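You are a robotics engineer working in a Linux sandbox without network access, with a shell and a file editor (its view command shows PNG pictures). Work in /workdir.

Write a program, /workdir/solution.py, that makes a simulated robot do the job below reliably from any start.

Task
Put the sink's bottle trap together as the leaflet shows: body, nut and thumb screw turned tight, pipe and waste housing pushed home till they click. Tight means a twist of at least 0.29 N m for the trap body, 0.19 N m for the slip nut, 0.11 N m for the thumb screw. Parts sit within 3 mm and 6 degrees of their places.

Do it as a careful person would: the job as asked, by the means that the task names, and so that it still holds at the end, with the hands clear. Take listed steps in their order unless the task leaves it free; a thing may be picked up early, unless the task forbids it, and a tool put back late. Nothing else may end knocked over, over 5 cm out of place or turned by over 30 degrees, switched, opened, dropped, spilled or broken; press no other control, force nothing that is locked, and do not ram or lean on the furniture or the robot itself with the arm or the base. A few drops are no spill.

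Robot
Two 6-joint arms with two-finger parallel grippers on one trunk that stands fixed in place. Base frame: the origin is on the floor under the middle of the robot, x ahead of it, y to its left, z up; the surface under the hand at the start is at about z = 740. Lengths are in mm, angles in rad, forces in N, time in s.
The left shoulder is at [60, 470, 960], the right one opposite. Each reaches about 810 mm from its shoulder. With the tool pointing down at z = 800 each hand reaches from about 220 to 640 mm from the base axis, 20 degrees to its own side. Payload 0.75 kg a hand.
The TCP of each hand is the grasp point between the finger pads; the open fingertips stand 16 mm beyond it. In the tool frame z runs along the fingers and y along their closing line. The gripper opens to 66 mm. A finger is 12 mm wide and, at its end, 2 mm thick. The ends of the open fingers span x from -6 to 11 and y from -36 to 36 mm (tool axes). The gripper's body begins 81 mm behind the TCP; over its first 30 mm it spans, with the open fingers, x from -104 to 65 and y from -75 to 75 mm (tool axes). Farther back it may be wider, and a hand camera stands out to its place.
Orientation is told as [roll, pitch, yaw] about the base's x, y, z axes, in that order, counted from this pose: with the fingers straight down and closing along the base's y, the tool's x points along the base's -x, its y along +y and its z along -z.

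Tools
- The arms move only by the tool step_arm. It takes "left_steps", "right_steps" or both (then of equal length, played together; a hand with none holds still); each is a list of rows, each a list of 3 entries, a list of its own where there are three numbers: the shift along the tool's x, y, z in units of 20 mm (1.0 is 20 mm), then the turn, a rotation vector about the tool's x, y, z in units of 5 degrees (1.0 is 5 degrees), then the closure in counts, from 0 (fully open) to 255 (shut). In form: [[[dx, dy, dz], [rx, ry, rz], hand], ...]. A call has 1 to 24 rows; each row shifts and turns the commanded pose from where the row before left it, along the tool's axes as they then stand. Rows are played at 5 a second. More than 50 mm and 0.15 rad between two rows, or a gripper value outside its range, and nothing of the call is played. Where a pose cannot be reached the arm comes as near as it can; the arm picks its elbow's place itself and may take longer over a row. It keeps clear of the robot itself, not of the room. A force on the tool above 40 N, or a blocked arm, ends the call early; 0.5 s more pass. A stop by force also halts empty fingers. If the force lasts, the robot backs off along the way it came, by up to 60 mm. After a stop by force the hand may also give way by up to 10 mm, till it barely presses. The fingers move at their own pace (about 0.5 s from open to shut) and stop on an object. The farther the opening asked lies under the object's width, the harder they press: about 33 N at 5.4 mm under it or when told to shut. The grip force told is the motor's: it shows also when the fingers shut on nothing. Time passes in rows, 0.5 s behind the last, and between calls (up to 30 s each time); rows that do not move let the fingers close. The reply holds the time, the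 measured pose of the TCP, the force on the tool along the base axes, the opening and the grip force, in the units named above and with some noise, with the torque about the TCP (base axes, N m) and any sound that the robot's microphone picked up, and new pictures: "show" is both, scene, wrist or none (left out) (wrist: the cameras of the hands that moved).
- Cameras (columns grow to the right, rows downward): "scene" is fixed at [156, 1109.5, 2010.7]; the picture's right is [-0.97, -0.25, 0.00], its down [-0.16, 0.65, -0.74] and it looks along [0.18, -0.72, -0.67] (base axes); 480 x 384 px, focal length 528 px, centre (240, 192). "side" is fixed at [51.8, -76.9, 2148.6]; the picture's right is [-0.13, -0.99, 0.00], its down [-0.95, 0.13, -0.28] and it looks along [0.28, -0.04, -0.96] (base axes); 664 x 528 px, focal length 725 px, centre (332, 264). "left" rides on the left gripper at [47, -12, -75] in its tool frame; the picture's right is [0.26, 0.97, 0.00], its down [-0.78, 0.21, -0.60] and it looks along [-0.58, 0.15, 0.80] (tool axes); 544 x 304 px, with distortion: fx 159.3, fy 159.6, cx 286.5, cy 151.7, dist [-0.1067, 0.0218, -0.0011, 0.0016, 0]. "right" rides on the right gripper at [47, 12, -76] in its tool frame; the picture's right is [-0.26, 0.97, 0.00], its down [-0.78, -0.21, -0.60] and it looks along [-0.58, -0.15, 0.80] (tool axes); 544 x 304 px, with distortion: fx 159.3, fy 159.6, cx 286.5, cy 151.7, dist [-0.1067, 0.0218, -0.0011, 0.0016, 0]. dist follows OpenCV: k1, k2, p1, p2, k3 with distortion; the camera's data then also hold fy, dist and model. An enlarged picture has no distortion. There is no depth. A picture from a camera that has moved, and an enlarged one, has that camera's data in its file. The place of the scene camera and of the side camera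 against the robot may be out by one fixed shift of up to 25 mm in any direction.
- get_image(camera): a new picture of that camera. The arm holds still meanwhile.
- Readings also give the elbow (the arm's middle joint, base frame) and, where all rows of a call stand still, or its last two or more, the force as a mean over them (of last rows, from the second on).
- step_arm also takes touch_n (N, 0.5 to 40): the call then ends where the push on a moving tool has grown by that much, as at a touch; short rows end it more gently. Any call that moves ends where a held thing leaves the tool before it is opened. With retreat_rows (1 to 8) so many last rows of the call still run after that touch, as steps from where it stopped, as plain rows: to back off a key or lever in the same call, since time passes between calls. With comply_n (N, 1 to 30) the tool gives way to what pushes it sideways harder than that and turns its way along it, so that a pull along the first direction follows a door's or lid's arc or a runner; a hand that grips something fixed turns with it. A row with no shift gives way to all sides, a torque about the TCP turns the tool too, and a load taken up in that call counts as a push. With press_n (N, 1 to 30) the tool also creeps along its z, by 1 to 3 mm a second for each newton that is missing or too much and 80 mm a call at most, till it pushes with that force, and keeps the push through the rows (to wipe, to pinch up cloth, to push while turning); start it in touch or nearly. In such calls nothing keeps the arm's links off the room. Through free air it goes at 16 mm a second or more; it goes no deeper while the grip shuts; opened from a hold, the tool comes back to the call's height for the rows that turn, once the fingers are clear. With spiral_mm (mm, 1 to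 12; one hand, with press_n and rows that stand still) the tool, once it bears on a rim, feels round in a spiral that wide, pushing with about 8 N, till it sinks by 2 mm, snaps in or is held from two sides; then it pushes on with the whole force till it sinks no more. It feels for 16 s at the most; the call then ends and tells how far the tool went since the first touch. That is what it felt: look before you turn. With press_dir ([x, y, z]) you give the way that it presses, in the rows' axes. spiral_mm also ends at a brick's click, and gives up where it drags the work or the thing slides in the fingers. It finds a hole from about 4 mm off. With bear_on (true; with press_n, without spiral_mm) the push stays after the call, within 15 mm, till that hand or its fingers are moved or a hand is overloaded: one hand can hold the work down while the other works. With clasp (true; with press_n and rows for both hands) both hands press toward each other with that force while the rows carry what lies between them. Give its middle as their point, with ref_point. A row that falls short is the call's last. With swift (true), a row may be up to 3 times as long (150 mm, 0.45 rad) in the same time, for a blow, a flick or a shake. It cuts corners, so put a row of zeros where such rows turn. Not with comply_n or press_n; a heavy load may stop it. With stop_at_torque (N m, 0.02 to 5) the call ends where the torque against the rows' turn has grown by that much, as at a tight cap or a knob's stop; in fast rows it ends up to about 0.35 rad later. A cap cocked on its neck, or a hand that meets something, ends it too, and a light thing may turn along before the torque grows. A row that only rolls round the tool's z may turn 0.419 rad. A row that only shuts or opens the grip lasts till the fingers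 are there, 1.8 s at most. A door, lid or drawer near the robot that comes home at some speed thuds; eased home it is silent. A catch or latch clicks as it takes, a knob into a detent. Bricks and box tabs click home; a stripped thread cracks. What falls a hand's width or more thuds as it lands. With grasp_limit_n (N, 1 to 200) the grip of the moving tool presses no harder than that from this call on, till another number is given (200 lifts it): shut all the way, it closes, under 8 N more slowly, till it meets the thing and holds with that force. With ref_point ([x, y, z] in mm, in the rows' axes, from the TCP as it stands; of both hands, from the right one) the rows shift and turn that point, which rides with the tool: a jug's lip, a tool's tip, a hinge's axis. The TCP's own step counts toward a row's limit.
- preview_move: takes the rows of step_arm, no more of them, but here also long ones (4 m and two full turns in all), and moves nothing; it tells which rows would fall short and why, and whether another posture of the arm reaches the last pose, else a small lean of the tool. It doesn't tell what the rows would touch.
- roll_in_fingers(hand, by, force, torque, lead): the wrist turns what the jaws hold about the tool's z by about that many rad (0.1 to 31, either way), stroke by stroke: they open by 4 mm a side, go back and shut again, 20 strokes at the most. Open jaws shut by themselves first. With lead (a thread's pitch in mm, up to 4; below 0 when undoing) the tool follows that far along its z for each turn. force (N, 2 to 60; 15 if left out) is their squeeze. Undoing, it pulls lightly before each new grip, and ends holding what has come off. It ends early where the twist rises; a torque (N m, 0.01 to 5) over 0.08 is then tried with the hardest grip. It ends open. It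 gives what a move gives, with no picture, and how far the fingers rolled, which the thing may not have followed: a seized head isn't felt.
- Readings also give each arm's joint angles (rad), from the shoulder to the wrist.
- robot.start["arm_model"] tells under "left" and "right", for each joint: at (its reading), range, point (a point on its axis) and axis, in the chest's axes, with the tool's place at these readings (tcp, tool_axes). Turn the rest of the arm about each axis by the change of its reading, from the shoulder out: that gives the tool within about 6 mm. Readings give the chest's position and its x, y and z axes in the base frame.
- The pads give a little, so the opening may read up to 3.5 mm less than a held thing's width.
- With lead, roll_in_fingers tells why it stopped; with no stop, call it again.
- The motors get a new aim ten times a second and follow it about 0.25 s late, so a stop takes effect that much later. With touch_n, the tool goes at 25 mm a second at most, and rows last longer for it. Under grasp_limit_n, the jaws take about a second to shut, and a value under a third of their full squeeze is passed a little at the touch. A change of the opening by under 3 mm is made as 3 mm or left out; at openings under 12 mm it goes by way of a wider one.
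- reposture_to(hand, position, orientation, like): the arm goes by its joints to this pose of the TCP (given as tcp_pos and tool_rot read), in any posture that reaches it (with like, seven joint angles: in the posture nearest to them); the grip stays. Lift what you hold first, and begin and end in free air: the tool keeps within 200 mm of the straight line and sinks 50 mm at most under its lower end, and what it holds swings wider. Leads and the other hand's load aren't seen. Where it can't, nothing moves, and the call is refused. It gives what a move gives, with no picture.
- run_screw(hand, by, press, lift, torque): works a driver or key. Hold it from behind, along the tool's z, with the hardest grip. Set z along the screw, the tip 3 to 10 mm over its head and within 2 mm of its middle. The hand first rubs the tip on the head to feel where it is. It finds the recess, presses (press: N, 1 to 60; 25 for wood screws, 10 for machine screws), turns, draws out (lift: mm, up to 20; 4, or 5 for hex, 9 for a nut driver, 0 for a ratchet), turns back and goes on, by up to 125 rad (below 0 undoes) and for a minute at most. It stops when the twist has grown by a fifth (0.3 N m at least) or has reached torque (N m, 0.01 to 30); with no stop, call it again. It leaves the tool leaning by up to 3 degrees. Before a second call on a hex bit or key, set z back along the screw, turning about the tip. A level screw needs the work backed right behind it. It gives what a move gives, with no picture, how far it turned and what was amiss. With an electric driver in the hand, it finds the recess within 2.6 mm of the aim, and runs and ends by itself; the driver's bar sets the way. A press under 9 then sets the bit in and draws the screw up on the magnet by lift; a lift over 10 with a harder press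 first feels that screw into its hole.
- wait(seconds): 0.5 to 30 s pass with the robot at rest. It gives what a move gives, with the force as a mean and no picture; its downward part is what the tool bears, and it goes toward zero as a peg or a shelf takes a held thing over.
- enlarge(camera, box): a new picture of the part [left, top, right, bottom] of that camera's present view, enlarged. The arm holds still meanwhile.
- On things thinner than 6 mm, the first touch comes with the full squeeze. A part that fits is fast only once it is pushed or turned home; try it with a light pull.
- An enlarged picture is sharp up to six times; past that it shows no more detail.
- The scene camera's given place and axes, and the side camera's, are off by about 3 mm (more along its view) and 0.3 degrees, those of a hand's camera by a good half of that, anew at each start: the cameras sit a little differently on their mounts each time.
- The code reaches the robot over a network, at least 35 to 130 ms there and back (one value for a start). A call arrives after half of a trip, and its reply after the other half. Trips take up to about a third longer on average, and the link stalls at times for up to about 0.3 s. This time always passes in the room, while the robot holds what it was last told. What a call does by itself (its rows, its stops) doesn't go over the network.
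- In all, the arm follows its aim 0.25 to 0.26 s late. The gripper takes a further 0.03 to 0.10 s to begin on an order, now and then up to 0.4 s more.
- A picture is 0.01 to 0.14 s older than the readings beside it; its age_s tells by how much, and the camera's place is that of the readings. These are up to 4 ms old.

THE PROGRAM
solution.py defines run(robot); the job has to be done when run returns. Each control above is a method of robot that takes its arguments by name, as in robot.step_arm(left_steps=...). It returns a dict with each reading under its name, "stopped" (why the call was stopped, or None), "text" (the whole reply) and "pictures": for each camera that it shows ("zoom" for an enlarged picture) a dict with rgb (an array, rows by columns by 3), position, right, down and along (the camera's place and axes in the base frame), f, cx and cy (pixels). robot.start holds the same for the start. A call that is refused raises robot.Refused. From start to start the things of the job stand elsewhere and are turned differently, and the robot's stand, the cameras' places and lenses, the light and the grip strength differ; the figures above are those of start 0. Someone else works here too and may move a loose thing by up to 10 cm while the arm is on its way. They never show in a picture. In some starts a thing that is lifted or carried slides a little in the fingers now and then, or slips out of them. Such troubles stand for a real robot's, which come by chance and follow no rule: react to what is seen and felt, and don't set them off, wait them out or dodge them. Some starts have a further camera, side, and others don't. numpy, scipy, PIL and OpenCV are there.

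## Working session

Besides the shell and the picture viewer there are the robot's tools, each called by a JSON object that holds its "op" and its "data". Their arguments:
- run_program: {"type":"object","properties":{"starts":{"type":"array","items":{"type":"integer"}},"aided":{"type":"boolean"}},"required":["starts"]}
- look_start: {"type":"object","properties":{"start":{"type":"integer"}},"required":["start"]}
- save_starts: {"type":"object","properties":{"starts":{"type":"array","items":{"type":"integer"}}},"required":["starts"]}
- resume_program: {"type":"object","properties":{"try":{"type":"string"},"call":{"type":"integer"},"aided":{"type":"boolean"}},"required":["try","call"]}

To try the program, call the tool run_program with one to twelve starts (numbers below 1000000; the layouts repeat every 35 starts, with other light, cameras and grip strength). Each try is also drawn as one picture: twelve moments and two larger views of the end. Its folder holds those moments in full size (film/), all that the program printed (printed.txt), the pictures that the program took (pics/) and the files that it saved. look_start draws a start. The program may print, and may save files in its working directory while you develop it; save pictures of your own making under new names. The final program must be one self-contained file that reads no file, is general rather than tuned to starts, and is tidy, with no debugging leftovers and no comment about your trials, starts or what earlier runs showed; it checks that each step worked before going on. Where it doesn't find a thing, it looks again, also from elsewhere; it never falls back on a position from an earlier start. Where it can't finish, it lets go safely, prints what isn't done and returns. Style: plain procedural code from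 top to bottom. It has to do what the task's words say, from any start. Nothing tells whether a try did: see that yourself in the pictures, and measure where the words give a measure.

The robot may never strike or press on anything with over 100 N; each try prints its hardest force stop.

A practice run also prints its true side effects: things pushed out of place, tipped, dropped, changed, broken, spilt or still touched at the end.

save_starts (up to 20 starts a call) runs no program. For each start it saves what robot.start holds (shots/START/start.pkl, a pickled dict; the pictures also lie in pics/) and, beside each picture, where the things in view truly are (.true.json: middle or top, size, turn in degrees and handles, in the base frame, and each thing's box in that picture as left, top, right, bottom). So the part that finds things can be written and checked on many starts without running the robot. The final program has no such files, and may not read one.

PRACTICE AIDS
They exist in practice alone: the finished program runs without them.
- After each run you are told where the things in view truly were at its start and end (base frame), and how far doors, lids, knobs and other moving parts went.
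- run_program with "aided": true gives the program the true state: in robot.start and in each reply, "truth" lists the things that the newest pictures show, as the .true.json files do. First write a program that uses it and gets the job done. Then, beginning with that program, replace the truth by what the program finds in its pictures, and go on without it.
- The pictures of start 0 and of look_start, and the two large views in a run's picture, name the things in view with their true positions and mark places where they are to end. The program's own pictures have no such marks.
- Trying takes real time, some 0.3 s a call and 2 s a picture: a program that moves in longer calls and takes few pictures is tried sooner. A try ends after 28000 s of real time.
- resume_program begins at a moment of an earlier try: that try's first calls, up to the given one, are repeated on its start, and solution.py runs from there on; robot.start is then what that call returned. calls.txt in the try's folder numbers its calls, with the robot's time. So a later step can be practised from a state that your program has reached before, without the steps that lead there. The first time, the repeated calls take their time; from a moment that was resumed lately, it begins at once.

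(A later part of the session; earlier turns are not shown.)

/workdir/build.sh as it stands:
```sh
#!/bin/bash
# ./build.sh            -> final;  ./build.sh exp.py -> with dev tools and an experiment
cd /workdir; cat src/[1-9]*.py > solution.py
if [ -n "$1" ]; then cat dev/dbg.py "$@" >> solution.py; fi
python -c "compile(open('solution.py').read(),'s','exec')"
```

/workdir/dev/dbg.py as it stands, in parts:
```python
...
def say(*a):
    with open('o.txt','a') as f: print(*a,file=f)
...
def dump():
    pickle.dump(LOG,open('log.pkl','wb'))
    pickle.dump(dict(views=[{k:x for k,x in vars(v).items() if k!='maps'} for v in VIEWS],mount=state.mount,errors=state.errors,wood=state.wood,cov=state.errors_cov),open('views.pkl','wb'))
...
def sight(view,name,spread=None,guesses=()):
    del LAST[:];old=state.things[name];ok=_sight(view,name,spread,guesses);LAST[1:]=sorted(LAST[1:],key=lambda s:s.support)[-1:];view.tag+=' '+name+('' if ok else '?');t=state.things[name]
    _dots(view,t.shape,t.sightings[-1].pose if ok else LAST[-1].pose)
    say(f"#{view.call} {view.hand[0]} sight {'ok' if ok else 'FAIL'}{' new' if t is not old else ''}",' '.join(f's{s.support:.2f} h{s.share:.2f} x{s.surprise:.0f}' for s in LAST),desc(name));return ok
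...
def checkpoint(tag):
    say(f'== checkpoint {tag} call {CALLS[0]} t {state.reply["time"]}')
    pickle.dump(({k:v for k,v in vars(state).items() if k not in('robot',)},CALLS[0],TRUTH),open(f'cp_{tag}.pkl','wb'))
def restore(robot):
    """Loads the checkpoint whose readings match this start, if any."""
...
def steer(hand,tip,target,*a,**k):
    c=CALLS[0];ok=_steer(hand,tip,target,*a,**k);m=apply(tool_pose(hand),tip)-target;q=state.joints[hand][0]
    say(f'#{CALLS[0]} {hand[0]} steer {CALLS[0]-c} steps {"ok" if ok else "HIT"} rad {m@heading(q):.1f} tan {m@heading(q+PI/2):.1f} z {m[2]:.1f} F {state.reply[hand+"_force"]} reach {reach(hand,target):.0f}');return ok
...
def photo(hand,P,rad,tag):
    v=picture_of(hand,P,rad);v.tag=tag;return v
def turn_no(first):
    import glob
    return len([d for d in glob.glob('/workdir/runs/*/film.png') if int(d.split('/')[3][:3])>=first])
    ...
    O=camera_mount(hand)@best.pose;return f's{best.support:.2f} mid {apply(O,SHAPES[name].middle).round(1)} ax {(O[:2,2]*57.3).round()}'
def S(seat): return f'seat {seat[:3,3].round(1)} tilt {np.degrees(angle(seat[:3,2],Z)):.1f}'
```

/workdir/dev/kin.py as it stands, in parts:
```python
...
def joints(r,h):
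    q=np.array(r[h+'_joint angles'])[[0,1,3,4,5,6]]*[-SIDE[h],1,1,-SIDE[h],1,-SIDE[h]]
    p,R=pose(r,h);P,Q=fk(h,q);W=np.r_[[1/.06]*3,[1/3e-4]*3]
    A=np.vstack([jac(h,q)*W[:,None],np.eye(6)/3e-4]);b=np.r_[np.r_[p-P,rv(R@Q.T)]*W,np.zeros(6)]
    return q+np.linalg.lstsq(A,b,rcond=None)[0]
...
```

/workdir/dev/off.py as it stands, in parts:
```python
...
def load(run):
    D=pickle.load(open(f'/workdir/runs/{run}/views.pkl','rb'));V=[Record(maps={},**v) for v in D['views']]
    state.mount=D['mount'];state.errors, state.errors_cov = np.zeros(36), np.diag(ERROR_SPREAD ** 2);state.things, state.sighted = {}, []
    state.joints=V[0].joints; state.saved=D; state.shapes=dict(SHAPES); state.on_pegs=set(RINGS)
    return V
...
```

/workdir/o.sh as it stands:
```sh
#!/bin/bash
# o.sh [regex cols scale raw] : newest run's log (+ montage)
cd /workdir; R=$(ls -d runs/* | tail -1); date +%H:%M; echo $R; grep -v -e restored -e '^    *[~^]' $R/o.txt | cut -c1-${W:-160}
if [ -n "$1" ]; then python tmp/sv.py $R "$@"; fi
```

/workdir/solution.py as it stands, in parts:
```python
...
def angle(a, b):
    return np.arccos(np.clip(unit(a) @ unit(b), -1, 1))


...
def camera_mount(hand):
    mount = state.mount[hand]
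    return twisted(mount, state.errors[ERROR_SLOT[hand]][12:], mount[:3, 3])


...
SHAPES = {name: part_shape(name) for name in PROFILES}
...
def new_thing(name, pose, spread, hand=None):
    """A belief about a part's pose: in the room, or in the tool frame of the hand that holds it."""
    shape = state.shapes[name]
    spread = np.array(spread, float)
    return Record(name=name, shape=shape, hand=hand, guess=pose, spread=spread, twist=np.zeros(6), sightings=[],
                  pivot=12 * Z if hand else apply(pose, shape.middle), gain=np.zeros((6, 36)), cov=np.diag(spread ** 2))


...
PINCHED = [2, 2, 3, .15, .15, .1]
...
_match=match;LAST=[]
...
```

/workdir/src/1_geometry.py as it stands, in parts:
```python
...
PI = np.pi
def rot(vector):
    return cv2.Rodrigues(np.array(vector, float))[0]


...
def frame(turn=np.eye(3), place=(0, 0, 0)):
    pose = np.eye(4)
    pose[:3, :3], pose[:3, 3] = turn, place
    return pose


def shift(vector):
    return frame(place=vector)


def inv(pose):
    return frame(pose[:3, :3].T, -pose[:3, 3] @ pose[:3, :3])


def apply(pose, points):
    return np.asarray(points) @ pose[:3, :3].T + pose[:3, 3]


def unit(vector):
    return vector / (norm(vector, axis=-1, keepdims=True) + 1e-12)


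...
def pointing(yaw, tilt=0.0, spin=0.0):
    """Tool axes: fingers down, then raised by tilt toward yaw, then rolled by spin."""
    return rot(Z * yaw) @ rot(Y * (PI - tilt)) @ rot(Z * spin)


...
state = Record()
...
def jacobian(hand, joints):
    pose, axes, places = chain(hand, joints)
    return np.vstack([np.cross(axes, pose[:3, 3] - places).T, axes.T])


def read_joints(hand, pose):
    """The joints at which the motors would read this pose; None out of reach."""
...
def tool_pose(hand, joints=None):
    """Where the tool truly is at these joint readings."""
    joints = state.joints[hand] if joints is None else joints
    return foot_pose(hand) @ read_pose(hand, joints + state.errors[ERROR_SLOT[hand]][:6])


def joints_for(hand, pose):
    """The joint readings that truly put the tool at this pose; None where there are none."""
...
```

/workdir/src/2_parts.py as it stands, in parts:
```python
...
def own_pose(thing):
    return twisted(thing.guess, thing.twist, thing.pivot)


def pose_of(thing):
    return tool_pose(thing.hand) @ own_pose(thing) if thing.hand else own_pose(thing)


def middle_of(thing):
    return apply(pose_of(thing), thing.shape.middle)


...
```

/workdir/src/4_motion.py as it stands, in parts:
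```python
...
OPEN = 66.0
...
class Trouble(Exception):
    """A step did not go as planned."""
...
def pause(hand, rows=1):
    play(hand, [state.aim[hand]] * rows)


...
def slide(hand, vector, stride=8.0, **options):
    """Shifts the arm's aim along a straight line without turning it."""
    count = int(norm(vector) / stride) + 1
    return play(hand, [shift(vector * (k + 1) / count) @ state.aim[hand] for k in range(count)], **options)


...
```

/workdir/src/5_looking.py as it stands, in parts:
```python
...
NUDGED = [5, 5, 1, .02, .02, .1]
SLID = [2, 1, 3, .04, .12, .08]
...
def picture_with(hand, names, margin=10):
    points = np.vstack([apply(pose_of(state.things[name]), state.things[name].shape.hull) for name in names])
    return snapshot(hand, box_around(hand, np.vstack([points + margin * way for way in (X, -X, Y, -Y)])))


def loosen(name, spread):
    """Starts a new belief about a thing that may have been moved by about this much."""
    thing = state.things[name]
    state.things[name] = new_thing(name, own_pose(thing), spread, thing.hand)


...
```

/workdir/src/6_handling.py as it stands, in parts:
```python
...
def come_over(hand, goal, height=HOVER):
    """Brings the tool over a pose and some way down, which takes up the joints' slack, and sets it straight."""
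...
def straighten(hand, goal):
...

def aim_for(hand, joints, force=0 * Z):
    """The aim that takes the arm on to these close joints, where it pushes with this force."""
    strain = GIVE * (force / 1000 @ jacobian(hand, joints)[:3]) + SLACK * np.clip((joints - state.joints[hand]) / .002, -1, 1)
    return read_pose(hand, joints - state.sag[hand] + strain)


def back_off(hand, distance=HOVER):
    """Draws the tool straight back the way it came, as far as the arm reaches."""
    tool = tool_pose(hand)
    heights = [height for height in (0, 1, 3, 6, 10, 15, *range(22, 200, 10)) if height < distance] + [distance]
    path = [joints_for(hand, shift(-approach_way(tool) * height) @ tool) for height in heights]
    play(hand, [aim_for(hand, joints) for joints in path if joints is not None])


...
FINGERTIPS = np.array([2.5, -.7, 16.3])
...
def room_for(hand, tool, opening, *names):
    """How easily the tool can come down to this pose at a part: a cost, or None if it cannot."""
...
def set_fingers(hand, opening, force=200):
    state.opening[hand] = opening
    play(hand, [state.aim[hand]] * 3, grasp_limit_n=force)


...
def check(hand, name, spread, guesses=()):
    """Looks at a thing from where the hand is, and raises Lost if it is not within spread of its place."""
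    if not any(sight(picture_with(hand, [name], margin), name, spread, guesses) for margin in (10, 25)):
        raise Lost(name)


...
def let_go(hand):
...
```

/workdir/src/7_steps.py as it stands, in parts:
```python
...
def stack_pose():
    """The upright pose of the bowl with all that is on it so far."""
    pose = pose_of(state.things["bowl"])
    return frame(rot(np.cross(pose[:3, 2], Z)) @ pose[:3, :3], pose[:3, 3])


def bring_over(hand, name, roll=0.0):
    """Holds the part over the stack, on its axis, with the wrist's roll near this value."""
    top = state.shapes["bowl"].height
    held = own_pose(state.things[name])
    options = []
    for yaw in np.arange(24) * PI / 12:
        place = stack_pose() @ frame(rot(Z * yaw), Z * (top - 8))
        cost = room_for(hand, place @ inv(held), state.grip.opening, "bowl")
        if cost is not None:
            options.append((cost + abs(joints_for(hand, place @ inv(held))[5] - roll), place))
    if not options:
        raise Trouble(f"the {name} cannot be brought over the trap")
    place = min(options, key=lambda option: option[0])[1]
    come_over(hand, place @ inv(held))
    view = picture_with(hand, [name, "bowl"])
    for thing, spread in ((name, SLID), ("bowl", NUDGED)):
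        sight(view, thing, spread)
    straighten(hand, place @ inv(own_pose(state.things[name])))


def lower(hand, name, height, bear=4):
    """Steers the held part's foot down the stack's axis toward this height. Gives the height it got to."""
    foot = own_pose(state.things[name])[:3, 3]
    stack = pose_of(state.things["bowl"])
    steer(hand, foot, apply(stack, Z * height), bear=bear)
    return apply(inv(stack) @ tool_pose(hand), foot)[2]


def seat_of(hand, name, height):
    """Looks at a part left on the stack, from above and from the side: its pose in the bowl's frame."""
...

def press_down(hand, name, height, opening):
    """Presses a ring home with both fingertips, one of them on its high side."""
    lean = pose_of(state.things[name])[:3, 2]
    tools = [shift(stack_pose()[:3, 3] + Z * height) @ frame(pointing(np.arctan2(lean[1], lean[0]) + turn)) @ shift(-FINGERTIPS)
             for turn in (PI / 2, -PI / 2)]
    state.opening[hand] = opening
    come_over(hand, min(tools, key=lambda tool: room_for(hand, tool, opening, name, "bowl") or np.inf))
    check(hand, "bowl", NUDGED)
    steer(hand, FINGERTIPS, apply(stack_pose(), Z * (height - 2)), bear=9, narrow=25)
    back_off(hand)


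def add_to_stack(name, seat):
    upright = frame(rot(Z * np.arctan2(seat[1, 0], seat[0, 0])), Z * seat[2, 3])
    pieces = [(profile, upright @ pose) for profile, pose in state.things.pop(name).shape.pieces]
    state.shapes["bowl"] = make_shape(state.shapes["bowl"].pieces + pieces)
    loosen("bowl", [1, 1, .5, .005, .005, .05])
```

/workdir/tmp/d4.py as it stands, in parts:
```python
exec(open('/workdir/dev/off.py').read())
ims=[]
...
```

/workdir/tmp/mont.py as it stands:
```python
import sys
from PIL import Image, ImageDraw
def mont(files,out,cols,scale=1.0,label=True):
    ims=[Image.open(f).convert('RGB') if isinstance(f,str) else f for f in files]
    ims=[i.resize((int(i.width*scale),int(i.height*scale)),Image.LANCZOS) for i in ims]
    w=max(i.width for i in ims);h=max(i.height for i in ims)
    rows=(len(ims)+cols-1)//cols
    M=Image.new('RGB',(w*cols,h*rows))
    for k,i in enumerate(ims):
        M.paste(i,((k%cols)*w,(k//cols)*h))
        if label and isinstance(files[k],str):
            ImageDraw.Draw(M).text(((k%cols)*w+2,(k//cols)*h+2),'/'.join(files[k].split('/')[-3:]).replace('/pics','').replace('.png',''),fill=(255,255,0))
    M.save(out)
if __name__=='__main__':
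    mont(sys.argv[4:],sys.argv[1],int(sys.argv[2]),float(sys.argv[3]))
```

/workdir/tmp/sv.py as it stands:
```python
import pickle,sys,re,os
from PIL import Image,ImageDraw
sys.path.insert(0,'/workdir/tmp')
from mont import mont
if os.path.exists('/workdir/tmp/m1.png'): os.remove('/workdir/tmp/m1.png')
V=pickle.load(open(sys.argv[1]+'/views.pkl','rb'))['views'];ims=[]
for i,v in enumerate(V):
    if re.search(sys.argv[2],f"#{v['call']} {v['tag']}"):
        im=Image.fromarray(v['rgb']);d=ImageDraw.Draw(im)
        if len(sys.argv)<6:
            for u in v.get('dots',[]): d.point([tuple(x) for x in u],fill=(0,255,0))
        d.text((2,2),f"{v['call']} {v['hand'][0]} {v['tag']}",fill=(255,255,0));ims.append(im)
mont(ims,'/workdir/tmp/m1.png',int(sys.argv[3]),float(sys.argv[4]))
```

```bash
cd /workdir && python tmp/sv.py runs/036_start0 '#(203|206|208|212|222|224) ' 3 0.9 raw && sed -n 1,200p runs/036_start0/moves.txt | awk '$1>=186 && $1<=225' | cut -c1-150
```

```text
186  r 1 r561.8 t524.7 z819.1 F 9 -1 -3.4 Mz 0.07 w 2.8 33.0 q6 0.55 lag 5 28 7 -13 -3 -5 
187  r 12 r538.2 t612.2 z853.0 F 9 1 -1.5 Mz -0.11 w 2.8 33.2 q6 -0.06 lag -4 31 -7 -13 4 10 
188  r 3 r539.9 t612.5 z844.2 F 5 -0 2.0 Mz -0.05 w 2.8 33.3 q6 -0.06 lag -1 5 -5 -13 5 6 
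189  r 3 r540.7 t614.3 z840.8 F 4 0 1.3 Mz -0.05 w 2.8 33.2 q6 -0.07 lag -1 5 -2 -18 0 8 
191  r 3 r540.4 t617.3 z838.3 F -0 1 1.9 Mz -0.09 w 2.8 33.5 q6 -0.08 lag 4 5 -5 -14 4 4 
192  r 3 r540.6 t615.7 z836.1 F 2 -0 2.7 Mz 0.06 w 2.8 33.1 q6 -0.08 lag 6 3 -2 -14 0 0 
193  r 5 r527.8 t614.6 z823.8 F 13 0 -2.4 Mz 0.07 w 2.8 32.7 q6 -0.08 lag 3 24 -3 -15 1 -4 
194  r 1 r528.8 t614.6 z823.2 F 10 0 -0.9 Mz 0.09 w 2.8 32.6 q6 -0.07 lag 0 19 -5 -15 2 -3 
195  r 1 r529.1 t614.6 z821.8 F 7 0 0.2 Mz 0.03 w 2.8 32.8 q6 -0.07 lag -3 14 -3 -16 1 -2 
196  r 1 r529.2 t614.6 z820.3 F 7 -0 0.5 Mz 0.05 w 2.8 32.9 q6 -0.07 lag -6 8 0 -16 -1 -3 
197  r 1 r529.6 t615.3 z820.3 F 3 -0 1.9 Mz 0.07 w 2.8 33.2 q6 -0.06 lag -8 4 -2 -15 2 -3 
198  r 1 r530.2 t615.9 z819.2 F 0 -0 1.8 Mz 0.03 w 2.8 33.5 q6 -0.06 lag -9 2 -3 -15 3 -4 
199  r 1 r530.9 t615.8 z817.5 F 1 -1 1.8 Mz 0.07 w 2.8 33.2 q6 -0.06 lag -11 1 -5 -14 3 -6 
200  r 1 r531.1 t617.5 z815.5 F 2 -0 2.7 Mz 0.05 w 2.8 33.2 q6 -0.06 lag -9 2 -7 -14 3 -5 
201  r 1 r530.8 t617.5 z813.3 F 3 -1 2.4 Mz 0.03 w 2.8 33.0 q6 -0.06 lag -8 2 -6 -15 1 -3 
202  r 1 r530.4 t617.8 z812.4 F 1 -1 3.0 Mz 0.05 w 2.8 33.1 q6 -0.06 lag -7 1 -5 -15 1 -3 
204  r 3 r529.7 t617.6 z811.4 F 3 -2 2.6 Mz 0.03 w 13.8 0.1 q6 -0.05 lag -8 2 -2 -15 0 -1 grasp_limit_n=200 
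205  r 12 r529.0 t624.1 z874.5 F -0 -1 -5.0 Mz 0.01 w 13.8 0.2 q6 -0.05 lag -4 30 14 -19 -2 3 
207  r 15 r501.2 t515.3 z867.1 F 9 -3 -3.0 Mz -0.02 w 13.8 0.1 q6 -2.05 lag 2 24 -8 -14 -5 3 
209  r 12 r527.4 t584.4 z863.3 F -13 -0 -0.3 Mz 0.09 w 49.8 0.0 q6 -0.93 lag -6 0 14 -12 -2 -6 
210  r 3 r531.7 t584.8 z846.0 F 3 -1 2.1 Mz 0.06 w 49.8 0.0 q6 -0.92 lag -5 0 -3 -14 -1 -3 
211  r 3 r530.3 t589.5 z841.3 F 2 0 2.6 Mz 0.04 w 49.8 0.0 q6 -0.92 lag -5 4 -4 -15 1 -1 
213  r 5 r533.9 t589.7 z841.8 F 2 -1 1.8 Mz -0.03 w 49.8 0.0 q6 -0.92 lag -4 4 -9 -14 3 0 
214  r 1 r532.1 t590.1 z834.1 F 2 -0 3.2 Mz 0.04 w 49.8 0.0 q6 -0.92 lag -5 2 -7 -13 3 -1 
215  r 1 r531.2 t590.0 z825.9 F 2 0 2.8 Mz 0.05 w 49.8 0.1 q6 -0.92 lag -5 1 -3 -13 0 -2 
216  r 1 r531.4 t590.1 z818.2 F 2 -0 2.9 Mz 0.07 w 49.8 0.1 q6 -0.92 lag -5 2 -6 -13 3 -2 
217  r 1 r532.5 t589.9 z814.4 F 2 -1 5.7 Mz 0.01 w 50.0 0.4 q6 -0.92 lag -5 -1 -9 -15 4 -2 
218  r 1 r534.6 t589.3 z813.6 F 2 -1 7.8 Mz -0.03 w 50.0 0.2 q6 -0.92 lag -6 -5 -18 -16 6 -4 
219  r 1 r536.7 t587.2 z812.8 F 8 -3 10.7 Mz 0.0 w 50.0 0.9 q6 -0.92 lag -10 -6 -28 -21 5 -2 
220  r 1 r537.9 t585.6 z811.9 F 8 -2 14.4 Mz 0.04 w 50.2 1.4 q6 -0.91 lag -16 -10 -34 -24 4 -3 
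221  r 12 r539.6 t591.8 z892.1 F -0 0 -4.9 Mz 0.04 w 49.8 0.1 q6 -0.91 lag -5 27 17 -14 -6 4 
223  r 12 r504.8 t515.2 z864.4 F 7 -2 -3.4 Mz -0.01 w 49.8 0.1 q6 -2.04 lag 5 20 -5 -19 -10 8 
225  r 1 r504.7 t515.2 z864.6 F 8 -2 -3.8 Mz -0.02 w 49.8 0.0 q6 -2.04 lag 5 20 -4 -19 -10 8 
```

View /workdir/tmp/m1.png

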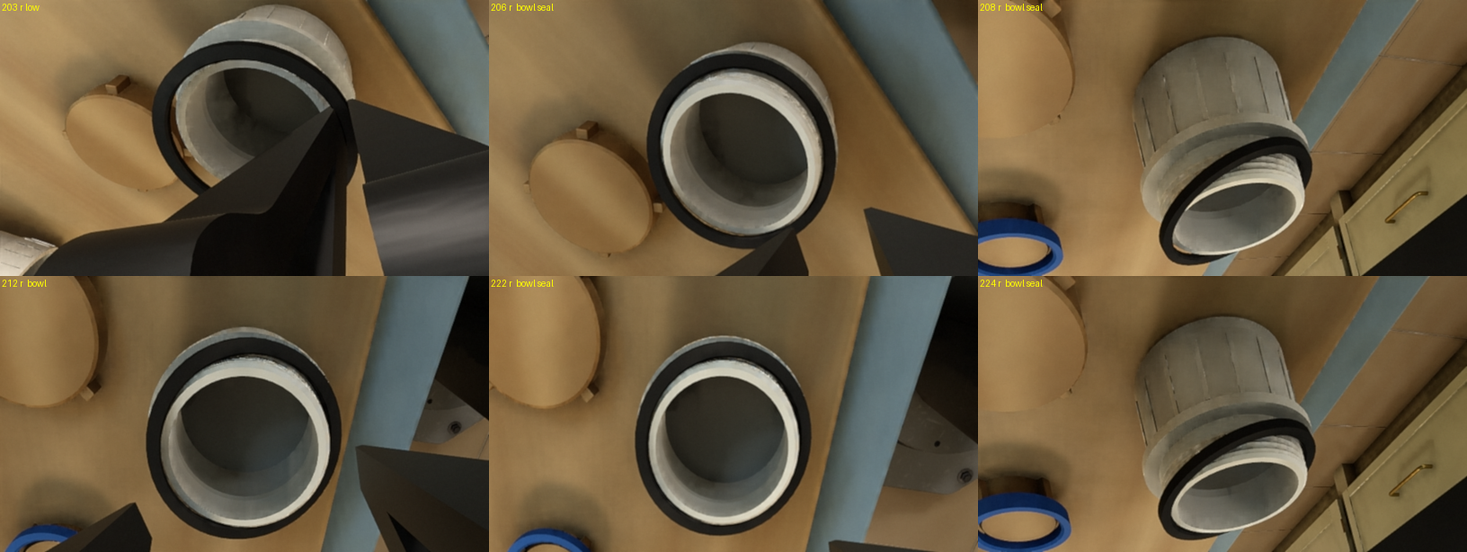

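```bash
cd /workdir && python - <<'E'
import re
s=open('src/7_steps.py').read()
a=s.index('def bring_over');b=s.index('def lower')
s=s[:a]+'''def bring_over(hand, name, roll=0.0, offset=np.eye(4)):
    """Holds the part over the stack, on its axis but for the offset, with the wrist's roll near this value."""
    top = state.shapes["bowl"].height
    held = own_pose(state.things[name])
    options = []
    for yaw in np.arange(24) * PI / 12:
        place = stack_pose() @ frame(rot(Z * yaw), Z * (top - 8)) @ offset
        cost = room_for(hand, place @ inv(held), state.grip.opening, "bowl")
        if cost is not None:
            options.append((cost + abs(joints_for(hand, place @ inv(held))[5] - roll), place))
    if not options:
        raise Trouble(f"the {name} cannot be brought over the trap")
    place = min(options, key=lambda option: option[0])[1]
    come_over(hand, place @ inv(held))
    view = picture_with(hand, [name, "bowl"])
    place = shift(-stack_pose()[:3, 3]) @ place
    for thing, spread in ((name, SLID), ("bowl", NUDGED)):
        sight(view, thing, spread)
    straighten(hand, shift(stack_pose()[:3, 3]) @ place @ inv(own_pose(state.things[name])))


def hook_over(hand, name):
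    """Hooks a ring that is held by its wall over the top of the stack, far side first, and lets it fall."""
    held_side = unit(apply(inv(own_pose(state.things[name])), FINGERTIPS) * [1, 1, 0])
    bring_over(hand, name, 0, frame(rot(.13 * np.cross(held_side, Z)), -18 * held_side))
    toward = unit(pose_of(state.things[name])[:3, :3] @ held_side * [1, 1, 0])
    foot = own_pose(state.things[name])[:3, 3]
    rise = tool_pose(hand)[2, :3] @ (FINGERTIPS - foot)
    target = apply(stack_pose(), Z * (state.shapes["bowl"].height + 1.8 - rise)) + 1.3 * toward
    steer(hand, foot, target + EXTRA[0] * toward + EXTRA[1] * np.cross(Z, toward) + EXTRA[2] * Z, unit(.6 * toward - Z), 6)


'''+s[b:]
a=s.index('def press_down');b=s.index('def add_to_stack')
s=s[:a]+s[b:]
open('src/7_steps.py','w').write(s)
E
cat > dev/e2.py <<'E'
EXTRA=[(0,0,0),(0,1.2,0),(-1,-1,1),(1.5,1,-1)][turn_no(37)%4]
def run(robot):
    try:
        restore(robot);hand='right';name='seal';say(EXTRA)
        hook_over(hand,name);photo(hand,middle_of(state.things[name]),45,'low')
        let_go(hand);back_off(hand);seat=seat_of(hand,name,30);say(S(seat))
        add_to_stack(name,seat)
        pause(hand);checkpoint('seal')
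    except Exception: say(traceback.format_exc());print('EXC')
    finally: dump()
E
./build.sh dev/e2.py
```

```text
(no output)
```

{"op": "resume_program", "data": {"try": "036_start0", "call": 186}}

```text
start 0: the program ran to its end; ended at 324 s after 23 calls; force stops 0; side effects: none; picture: runs/037_start0/film.png
truly, at the start (base frame, mm): trap bowl middle [441.0, -137.0, 773.0], turned -108.0 degrees; bowl seal middle [396.0, -16.0, 763.0], turned -90.0 degrees; pipe washer middle [396.0, 74.0, 765.0], turned -90.0 degrees; waste gasket middle [397.0, -276.0, 764.0], turned -90.0 degrees; waste strainer middle [350.0, -445.0, 758.0], turned -138.0 degrees; trap body middle [540.0, -26.0, 777.0], turned 26.0 degrees; slip nut middle [563.0, 165.0, 761.0], turned 123.0 degrees; inlet pipe middle [547.0, -156.0, 770.0], turned 149.0 degrees; waste housing middle [552.0, -381.0, 771.0], turned 104.0 degrees; thumb screw middle [532.0, -473.0, 764.0], turned -20.0 degrees; trap board middle [456.0, -146.0, 754.0], turned -90.0 degrees
truly, at the end (base frame, mm): trap bowl middle [317.0, -5.0, 773.0], turned -127.0 degrees; bowl seal middle [316.0, -4.0, 790.0], turned -42.0 degrees; pipe washer middle [386.0, 67.0, 765.0], turned -89.0 degrees; waste gasket middle [392.0, -283.0, 764.0], turned -89.0 degrees; waste strainer middle [348.0, -452.0, 758.0], turned -137.0 degrees; trap body middle [533.0, -29.0, 777.0], turned 27.0 degrees; slip nut middle [552.0, 161.0, 761.0], turned 124.0 degrees; inlet pipe middle [541.0, -161.0, 770.0], turned 150.0 degrees; waste housing middle [549.0, -385.0, 771.0], turned 105.0 degrees; thumb screw middle [531.0, -477.0, 764.0], turned -19.0 degrees; trap board middle [450.0, -152.0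, 754.0], turned -89.0 degrees
```

```bash
cd /workdir && ./o.sh; cut -c1-110 $(ls -d runs/*|tail -1)/moves.txt
```

```text
09:30
runs/037_start0
(0, 0, 0)
#190 r sight ok s0.79 h0.58 x0 s0.79 h0.58 x0 seal at [340.7 -10.3 828.6] tilt 6.6 in hand [  3.5 -27.3  16.5] axis [ -1.2  -3.4 -57.2]
#190 r sight ok new s0.38 h0.80 x3 s0.79 h0.90 x5 bowl at [314.9  -5.7 753.1] tilt 0.6
#202 r steer 10 steps ok rad 0.8 tan -0.1 z 0.3 F [2.2, 0.9, 3.1] reach 530
#206 r sight ok s0.75 h0.78 x1 s0.75 h0.78 x0 bowl at [314.9  -5.6 753. ] tilt 0.3
#206 r sight ok new s0.67 h0.79 x22 s0.81 h0.91 x2 seal at [314.9  -5.5 788.6] tilt 13.2
#208 r sight ok s0.78 h0.85 x3 s0.78 h0.85 x0 bowl at [315.   -5.6 752.5] tilt 0.3
#208 r sight ok s0.82 h0.73 x1 s0.82 h0.73 x0 seal at [314.7  -5.5 789.1] tilt 13.7
seat [-0.3 -0.  36.7] tilt 13.7
== checkpoint seal call 209 t 324.5
187  r 9 r541.5 t582.9 z855.2 F 15 -0 -1.5 Mz -0.09 w 2.8 33.2 q6 0.07 lag -3 29 0 -14 -5 13 
188  r 3 r543.4 t583.7 z846.8 F 6 -1 1.9 Mz -0.07 w 2.8 32.8 q6 0.07 lag -4 5 -1 -16 -1 13 
189  r 3 r544.3 t587.9 z846.6 F 2 -0 2.7 Mz -0.08 w 2.8 33.2 q6 0.06 lag -3 3 -6 -23 5 15 
191  r 3 r530.4 t592.6 z829.5 F 14 -0 -2.4 Mz -0.07 w 2.8 32.8 q6 0.05 lag -5 32 -11 -17 5 10 
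192  r 3 r532.4 t594.8 z826.4 F 12 -0 -2.9 Mz 0.0 w 2.8 33.4 q6 0.05 lag -5 32 -9 -16 5 5 
193  r 5 r535.7 t602.1 z833.2 F 12 -1 -2.1 Mz 0.09 w 2.8 33.3 q6 0.06 lag -7 23 -4 -14 5 -2 
194  r 1 r538.0 t607.5 z832.8 F 5 1 1.0 Mz 0.06 w 2.8 32.9 q6 0.07 lag -6 14 -7 -14 5 -2 
195  r 1 r537.8 t608.0 z829.2 F 5 0 1.4 Mz 0.07 w 2.8 33.4 q6 0.07 lag -8 8 -7 -14 4 -2 
196  r 1 r537.1 t610.9 z825.4 F 3 -0 1.7 Mz 0.06 w 2.8 32.8 q6 0.07 lag -7 4 -7 -15 5 -2 
197  r 1 r537.2 t611.1 z823.0 F 1 -0 2.9 Mz 0.08 w 2.8 32.7 q6 0.07 lag -9 2 -8 -14 6 -2 
198  r 1 r537.4 t611.2 z820.1 F 3 -0 3.6 Mz 0.07 w 2.8 33.6 q6 0.08 lag -10 4 -12 -15 9 -3 
199  r 1 r536.7 t613.2 z817.7 F 1 -0 3.0 Mz 0.07 w 2.8 32.8 q6 0.08 lag -10 5 -13 -14 9 -2 
200  r 1 r537.2 t613.9 z816.4 F 2 -1 2.3 Mz 0.08 w 2.8 32.6 q6 0.08 lag -10 4 -13 -15 8 -4 
201  r 1 r537.1 t615.1 z815.2 F 2 -1 2.8 Mz 0.08 w 2.8 32.8 q6 0.08 lag -11 2 -10 -14 6 -3 
202  r 1 r537.1 t615.2 z814.7 F 2 -2 3.1 Mz 0.09 w 2.8 33.2 q6 0.08 lag -10 2 -11 -15 7 -3 
204  r 3 r536.6 t617.1 z813.0 F 2 -0 2.2 Mz 0.09 w 13.8 0.1 q6 0.09 lag -7 3 -7 -16 2 2 grasp_limit_n=200 
205  r 12 r535.6 t619.2 z875.4 F -0 -0 -4.0 Mz 0.01 w 13.8 0.1 q6 0.09 lag 4 33 6 -13 3 4 
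207  r 16 r502.1 t515.8 z865.0 F 10 -3 -4.5 Mz 0.08 w 13.8 0.0 q6 -2.05 lag 2 22 -8 -15 -4 6 
209  r 1 r502.1 t515.7 z865.2 F 10 -2 -3.8 Mz 0.02 w 13.8 0.0 q6 -2.05 lag 2 22 -6 -15 -4 6 
```

```bash
cd /workdir && python tmp/sv.py runs/037_start0 '#(203|206|208) ' 3 1 raw
```

```text
(no output)
```

View /workdir/tmp/m1.png

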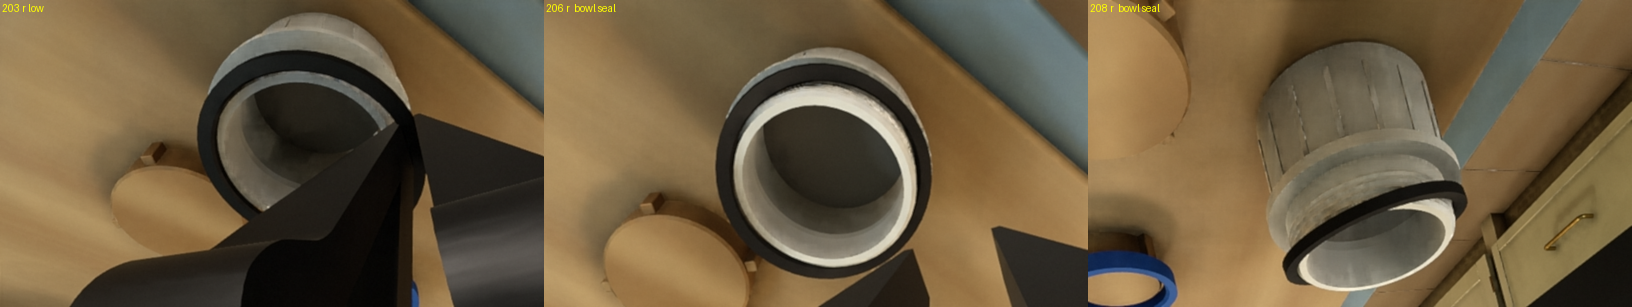

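```bash
cd /workdir && cat dev/off.py; cat > tmp/f1.py <<'E'
import sys,pickle
exec(open('/workdir/solution.py').read().split('EXTRA=')[0])
R=sys.argv[1]
d,c,T=pickle.load(open(R+'/cp_seal.pkl','rb'));vars(state).update(d)
V=[Record(**v,maps={}) for v in pickle.load(open(R+'/views.pkl','rb'))['views']]
seals=[t for t in state.sighted if t.name=='seal'];bowls=[t for t in state.sighted if t.name=='bowl']
held=[t for t in seals if t.hand][-1];v=[v for v in V if v.tag=='low'][0]
tool=tool_pose('right',v.joints['right']);B=own_pose(bowls[-1])
def show(P,t): print(t,(P[:3,3]-B[:3,3]).round(1),'high side dir',np.degrees(np.arctan2(-P[1,2],-P[0,2])).round(),'tilt',np.degrees(angle(P[:3,2],Z)).round(1))
show(tool@own_pose(held),'believed');print('tips',apply(tool,FINGERTIPS)-B[:3,3])
s=_match(v,new_thing('seal',own_pose(held),PINCHED,'right'),[bowls[-1]]);show(tool@camera_mount('right')@s.pose,f'seen {s.support:.2f}')
state.shapes['bowl']=SHAPES['bowl']
s=_match(v,new_thing('bowl',B,[3,3,1,.05,.05,.1]),[held]);show(tool@camera_mount('right')@s.pose,f'bowl {s.support:.2f}')
show(own_pose(seals[-1]),'after')
E
OMP_NUM_THREADS=1 python tmp/f1.py runs/037_start0
```

```text
import glob,sys,os
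for f in sorted(glob.glob('/workdir/src/[1-9]*.py'))+['/workdir/dev/dbg.py']: exec(compile(open(f).read(),f,'exec'))
def load(run):
    D=pickle.load(open(f'/workdir/runs/{run}/views.pkl','rb'));V=[Record(maps={},**v) for v in D['views']]
    state.mount=D['mount'];state.errors, state.errors_cov = np.zeros(36), np.diag(ERROR_SPREAD ** 2);state.things, state.sighted = {}, []
    state.joints=V[0].joints; state.saved=D; state.shapes=dict(SHAPES); state.on_pegs=set(RINGS)
    return V
def drawn(v,shape,pose,z=1.5):
    im=cv2.resize(v.rgb,None,fx=z,fy=z,interpolation=cv2.INTER_CUBIC);P=clear_outline(v,shape,pose,1.5,())[0];uv=(project(v,P)+.5)*z-.5
    for u in uv: cv2.circle(im,tuple(np.round(u*16).astype(int).tolist()),10,(0,255,0),-1,cv2.LINE_AA,4)
    lo=np.maximum(uv.min(0)-12,0).astype(int);hi=(uv.max(0)+12).astype(int)
    return im[lo[1]:hi[1],lo[0]:hi[0]]
def sheet(ims,cols,sc=1):
    from PIL import Image
    sys.path.insert(0,'/workdir/tmp');from mont import mont
    if os.path.exists('/workdir/tmp/m1.png'): os.remove('/workdir/tmp/m1.png')
    mont([Image.fromarray(np.ascontiguousarray(i)) for i in ims],'/workdir/tmp/m1.png',cols,sc)
believed [-1.3  1.6 43.7] high side dir 130.0 tilt 7.8
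tips [-22.17  18.01  45.93]
seen 0.77 [-1.2  1.2 44.2] high side dir 128.0 tilt 5.4
bowl 0.77 [-0.1 -0.2  0.8] high side dir 68.0 tilt 0.3
after [-0.3  0.1 36.7] high side dir -38.0 tilt 13.7
```

```bash
cd /workdir && python - <<'E'
s=open('src/7_steps.py').read()
a=s.index('    bring_over(hand, name, 0, frame(rot(.13');b=s.index('def lower')
s=s[:a]+'''    bring_over(hand, name, 0, frame(rot(.17 * np.cross(held_side, Z))))
    toward = unit(pose_of(state.things[name])[:3, :3] @ held_side * [1, 1, 0])
    foot = own_pose(state.things[name])[:3, 3]
    rise = tool_pose(hand)[2, :3] @ (FINGERTIPS - foot)
    target = apply(stack_pose(), Z * (state.shapes["bowl"].height + 2 - rise))
    target += EXTRA[0] * toward + EXTRA[1] * np.cross(Z, toward) + EXTRA[2] * Z
    steer(hand, foot, target - toward)
    creep(hand, foot, target + 1.3 * toward, toward)


'''+s[b:]
open('src/7_steps.py','w').write(s)
s=open('src/6_handling.py').read()
s=s.replace('def aim_for(','''def creep(hand, tip, target, way):
    """Shifts the aim along a way, a little at a time, till a point of the tool has come as far as the target."""
    for _ in range(15):
        left = (target - apply(tool_pose(hand), tip)) @ way
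        if left < .3:
            return
        slide(hand, np.clip(.6 * left, 1, 5) * way)


def aim_for(''')
open('src/6_handling.py','w').write(s)
s=open('dev/dbg.py').read()
s=s.replace("tilt {np.degrees(angle(seat[:3,2],Z)):.1f}'","tilt {np.degrees(angle(seat[:3,2],Z)):.1f} bowl {stack_pose()[:3,3].round(1)}'")
open('dev/dbg.py','w').write(s)
E
sed -i 's/turn_no(37)/turn_no(38)/' dev/e2.py; ./build.sh dev/e2.py
```

```text
(no output)
```

{"op": "resume_program", "data": {"try": "036_start0", "call": 186}}

```text
start 0: the program ran to its end; ended at 328 s after 28 calls; force stops 0; side effects: none; picture: runs/038_start0/film.png
truly, at the start (base frame, mm): trap bowl middle [441.0, -137.0, 773.0], turned -108.0 degrees; bowl seal middle [396.0, -16.0, 763.0], turned -90.0 degrees; pipe washer middle [396.0, 74.0, 765.0], turned -90.0 degrees; waste gasket middle [397.0, -276.0, 764.0], turned -90.0 degrees; waste strainer middle [350.0, -445.0, 758.0], turned -138.0 degrees; trap body middle [540.0, -26.0, 777.0], turned 26.0 degrees; slip nut middle [563.0, 165.0, 761.0], turned 123.0 degrees; inlet pipe middle [547.0, -156.0, 770.0], turned 149.0 degrees; waste housing middle [552.0, -381.0, 771.0], turned 104.0 degrees; thumb screw middle [532.0, -473.0, 764.0], turned -20.0 degrees; trap board middle [456.0, -146.0, 754.0], turned -90.0 degrees
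truly, at the end (base frame, mm): trap bowl middle [313.0, -5.0, 773.0], turned -126.0 degrees; bowl seal middle [313.0, -6.0, 790.0], turned -40.0 degrees; pipe washer middle [386.0, 67.0, 765.0], turned -89.0 degrees; waste gasket middle [392.0, -283.0, 764.0], turned -89.0 degrees; waste strainer middle [348.0, -452.0, 758.0], turned -137.0 degrees; trap body middle [533.0, -29.0, 777.0], turned 27.0 degrees; slip nut middle [552.0, 161.0, 761.0], turned 124.0 degrees; inlet pipe middle [541.0, -161.0, 770.0], turned 150.0 degrees; waste housing middle [549.0, -385.0, 771.0], turned 105.0 degrees; thumb screw middle [531.0, -477.0, 764.0], turned -19.0 degrees; trap board middle [450.0, -152.0, 754.0], turned -89.0 degrees
```

```bash
cd /workdir && ./o.sh|grep -v sight; R=$(ls -d runs/*|tail -1); cut -c1-110 $R/moves.txt|tail -14|head -11; python tmp/f1.py $R
```

```text
09:34
runs/038_start0
(0, 0, 0)
#202 r steer 10 steps ok rad 0.1 tan 0.1 z -0.2 F [2.2, 1.8, 3.0] reach 529
seat [ 0.4 -0.6 36.2] tilt 13.2 bowl [311.4  -5.6 752.8]
== checkpoint seal call 214 t 328.3
198  r 1 r537.0 t612.6 z820.9 F 5 -0 2.3 Mz -0.01 w 2.8 32.7 q6 0.05 lag -6 3 -6 -19 3 6 
199  r 1 r537.6 t612.7 z820.2 F 1 -0 3.3 Mz -0.05 w 2.8 33.1 q6 0.05 lag -5 4 -12 -19 6 7 
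200  r 1 r537.1 t612.6 z817.8 F 2 -0 3.0 Mz -0.06 w 2.8 33.2 q6 0.04 lag -5 4 -11 -19 4 8 
201  r 1 r536.3 t612.6 z816.1 F 2 0 3.4 Mz -0.04 w 2.8 32.6 q6 0.04 lag -5 4 -11 -19 5 8 
202  r 1 r535.7 t612.6 z814.3 F 3 -1 3.0 Mz -0.03 w 2.8 33.2 q6 0.04 lag -5 2 -8 -19 3 8 
203  r 1 r535.7 t612.7 z813.9 F -3 -0 2.9 Mz -0.02 w 2.8 33.0 q6 0.04 lag -7 2 -7 -19 3 6 
204  r 1 r535.6 t612.8 z813.8 F -2 -0 3.1 Mz -0.02 w 2.8 32.8 q6 0.04 lag -9 2 -5 -18 2 3 
205  r 1 r535.3 t612.8 z812.8 F -6 -1 3.3 Mz 0.02 w 2.8 33.2 q6 0.04 lag -11 2 -3 -18 2 1 
206  r 1 r535.1 t614.4 z812.9 F -6 -1 2.9 Mz 0.08 w 2.8 32.5 q6 0.05 lag -11 1 -1 -18 2 -1 
207  r 1 r534.9 t614.8 z812.7 F -8 -1 2.6 Mz 0.09 w 2.8 32.6 q6 0.05 lag -12 1 0 -18 2 -2 
209  r 3 r535.0 t616.5 z812.1 F -4 -0 4.0 Mz 0.11 w 13.8 0.5 q6 0.05 lag -9 3 -1 -16 2 0 grasp_limit_n=200 
believed [ 0.9 -0.1 40.7] high side dir 135.0 tilt 10.0
tips [-19.9   16.25  43.75]
seen 0.79 [ 0.9 -0.6 42.7] high side dir 130.0 tilt 6.1
bowl 0.80 [ 1.1 -0.   0.7] high side dir 51.0 tilt 0.1
after [ 0.2 -0.7 36.2] high side dir 69.0 tilt 13.2
```

```bash
cd /workdir && cat > dev/e3.py <<'E'
def run(robot):
    try:
        restore(robot);hand='right';name='seal'
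        state.things[name]=[t for t in state.sighted if t.name==name][-1];state.shapes['bowl']=SHAPES['bowl'];loosen('bowl',NUDGED)
        lean = pose_of(state.things[name])[:3, 2]
        tools = [shift(stack_pose()[:3, 3] + Z * 34) @ frame(pointing(np.arctan2(lean[1], lean[0]) + turn)) @ shift(-FINGERTIPS) for turn in (0,PI)]
        state.opening[hand] = OPEN
        come_over(hand, min(tools, key=lambda tool: room_for(hand, tool, OPEN, name, "bowl") or np.inf))
        check(hand, "bowl", NUDGED)
        steer(hand, FINGERTIPS, apply(stack_pose(), Z * 35.5))
        P=middle_of(state.things[name]);photo(hand,P,45,'a')
        set_fingers(hand,50,3);photo(hand,P,45,'b')
        steer(hand, FINGERTIPS, apply(stack_pose(), Z * 30.5));photo(hand,P,45,'c')
        set_fingers(hand,OPEN);photo(hand,P,45,'d')
        back_off(hand);seat=seat_of(hand,name,30);say(S(seat))
    except Exception: say(traceback.format_exc());print('EXC')
    finally: dump()
E
./build.sh dev/e3.py
```

```text
(no output)
```

{"op": "resume_program", "data": {"try": "038_start0", "call": 214}}

```text
start 0: the program ran to its end; ended at 358 s after 28 calls; force stops 0; side effects: none; picture: runs/039_start0/film.png
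truly, at the start (base frame, mm): trap bowl middle [441.0, -137.0, 773.0], turned -108.0 degrees; bowl seal middle [396.0, -16.0, 763.0], turned -90.0 degrees; pipe washer middle [396.0, 74.0, 765.0], turned -90.0 degrees; waste gasket middle [397.0, -276.0, 764.0], turned -90.0 degrees; waste strainer middle [350.0, -445.0, 758.0], turned -138.0 degrees; trap body middle [540.0, -26.0, 777.0], turned 26.0 degrees; slip nut middle [563.0, 165.0, 761.0], turned 123.0 degrees; inlet pipe middle [547.0, -156.0, 770.0], turned 149.0 degrees; waste housing middle [552.0, -381.0, 771.0], turned 104.0 degrees; thumb screw middle [532.0, -473.0, 764.0], turned -20.0 degrees; trap board middle [456.0, -146.0, 754.0], turned -90.0 degrees
truly, at the end (base frame, mm): trap bowl middle [313.0, -4.0, 773.0], turned -126.0 degrees; bowl seal middle [312.0, -5.0, 790.0], turned -40.0 degrees; pipe washer middle [386.0, 67.0, 765.0], turned -89.0 degrees; waste gasket middle [392.0, -283.0, 764.0], turned -89.0 degrees; waste strainer middle [348.0, -452.0, 758.0], turned -137.0 degrees; trap body middle [533.0, -29.0, 777.0], turned 27.0 degrees; slip nut middle [552.0, 161.0, 761.0], turned 124.0 degrees; inlet pipe middle [541.0, -161.0, 770.0], turned 150.0 degrees; waste housing middle [549.0, -385.0, 771.0], turned 105.0 degrees; thumb screw middle [531.0, -476.0, 764.0], turned -19.0 degrees; trap board middle [450.0, -152.0, 754.0], turned -89.0 degrees
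```

```bash
cd /workdir && ./o.sh ' [abcd]$' 4 0.8 raw|grep -v sight; R=$(ls -d runs/*|tail -1); cut -c1-110 $R/moves.txt|tail -10|head -8
```

```text
09:37
runs/039_start0
#228 r steer 9 steps ok rad 0.4 tan -0.1 z 0.6 F [-1.0, 1.1, 2.7] reach 528
#235 r steer 4 steps ok rad 0.6 tan -0.7 z 0.2 F [-0.2, -1.1, 5.6] reach 528
seat [ 0.6 -0.5 36. ] tilt 13.4 bowl [310.9  -5.4 753.1]
227  r 1 r530.1 t592.9 z805.8 F -3 0 2.2 Mz -0.07 w 66.0 0.0 q6 -0.17 lag 6 4 -7 -18 4 13 
228  r 1 r530.8 t592.3 z805.4 F 0 1 2.7 Mz -0.09 w 66.0 0.1 q6 -0.17 lag 5 3 -7 -18 1 12 
230  r 3 r530.1 t591.7 z804.0 F -5 1 2.6 Mz -0.07 w 56.8 1.9 q6 -0.18 lag 4 5 -7 -18 3 8 grasp_limit_n=3 
232  r 1 r530.3 t591.8 z804.0 F -1 1 4.0 Mz -0.07 w 56.8 2.3 q6 -0.18 lag 5 2 -8 -18 7 8 
233  r 1 r530.6 t591.8 z803.2 F -2 1 4.6 Mz -0.05 w 57.0 2.6 q6 -0.17 lag 4 0 -9 -18 7 7 
234  r 1 r530.7 t591.7 z801.6 F -4 1 5.3 Mz -0.05 w 57.0 2.7 q6 -0.18 lag 3 0 -10 -18 9 6 
235  r 1 r531.0 t591.8 z800.0 F -1 -0 5.6 Mz -0.01 w 57.0 2.4 q6 -0.18 lag 2 0 -11 -18 9 5 
237  r 3 r530.5 t591.6 z797.0 F 0 -0 2.3 Mz 0.05 w 65.8 0.1 q6 -0.17 lag 1 5 -10 -18 5 6 grasp_limit_n=200 
```

View /workdir/tmp/m1.png

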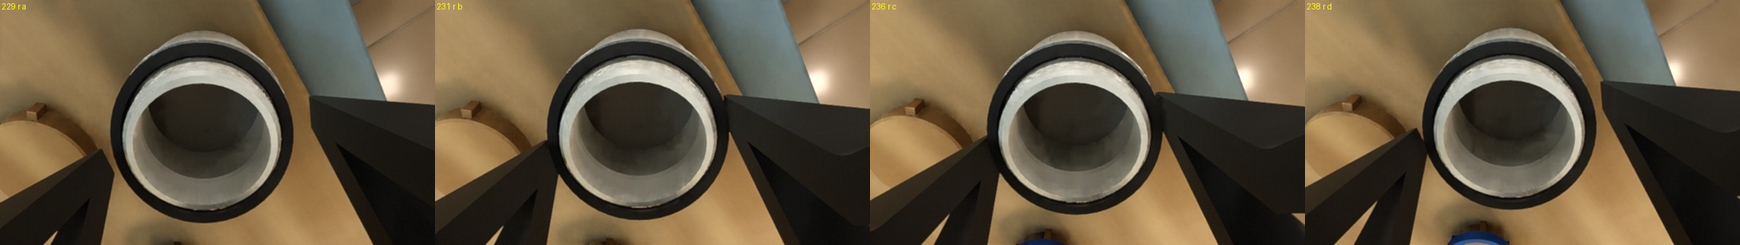

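```bash
cd /workdir && cat > tmp/f2.py <<'E'
exec(open('/workdir/dev/off.py').read())
import matplotlib; matplotlib.use('Agg'); import matplotlib.pyplot as plt
fig,ax=plt.subplots(2,6,figsize=(18,6))
for R in ['036_start0','038_start0','039_start0']:
    L=pickle.load(open(f'runs/{R}/log.pkl','rb'));D=[]
    for a,l in zip(L,L[1:]):
        h=l['hand'];c=read_joints(h,l['aim'])
        if c is None or a['hand']!=h: continue
        D.append([l['q']-c,np.r_[l['F']/1000,l['M']]@jacobian(h,l['q']),l['q']-a['q']])
    D=np.array(D)
    for j in range(6):
        ax[0,j].plot(D[:,1,j],D[:,0,j]*1e3,'.');ax[1,j].plot(np.clip(D[:,2,j]*1e3,-20,20),D[:,1,j],'.')
plt.tight_layout();plt.savefig('tmp/m1.png',dpi=70)
E
python tmp/f2.py
```

```text
Traceback (most recent call last):
  File "/workdir/tmp/f2.py", line 2, in <module>
    import matplotlib; matplotlib.use('Agg'); import matplotlib.pyplot as plt
    ^^^^^^^^^^^^^^^^^
ModuleNotFoundError: No module named 'matplotlib'
```

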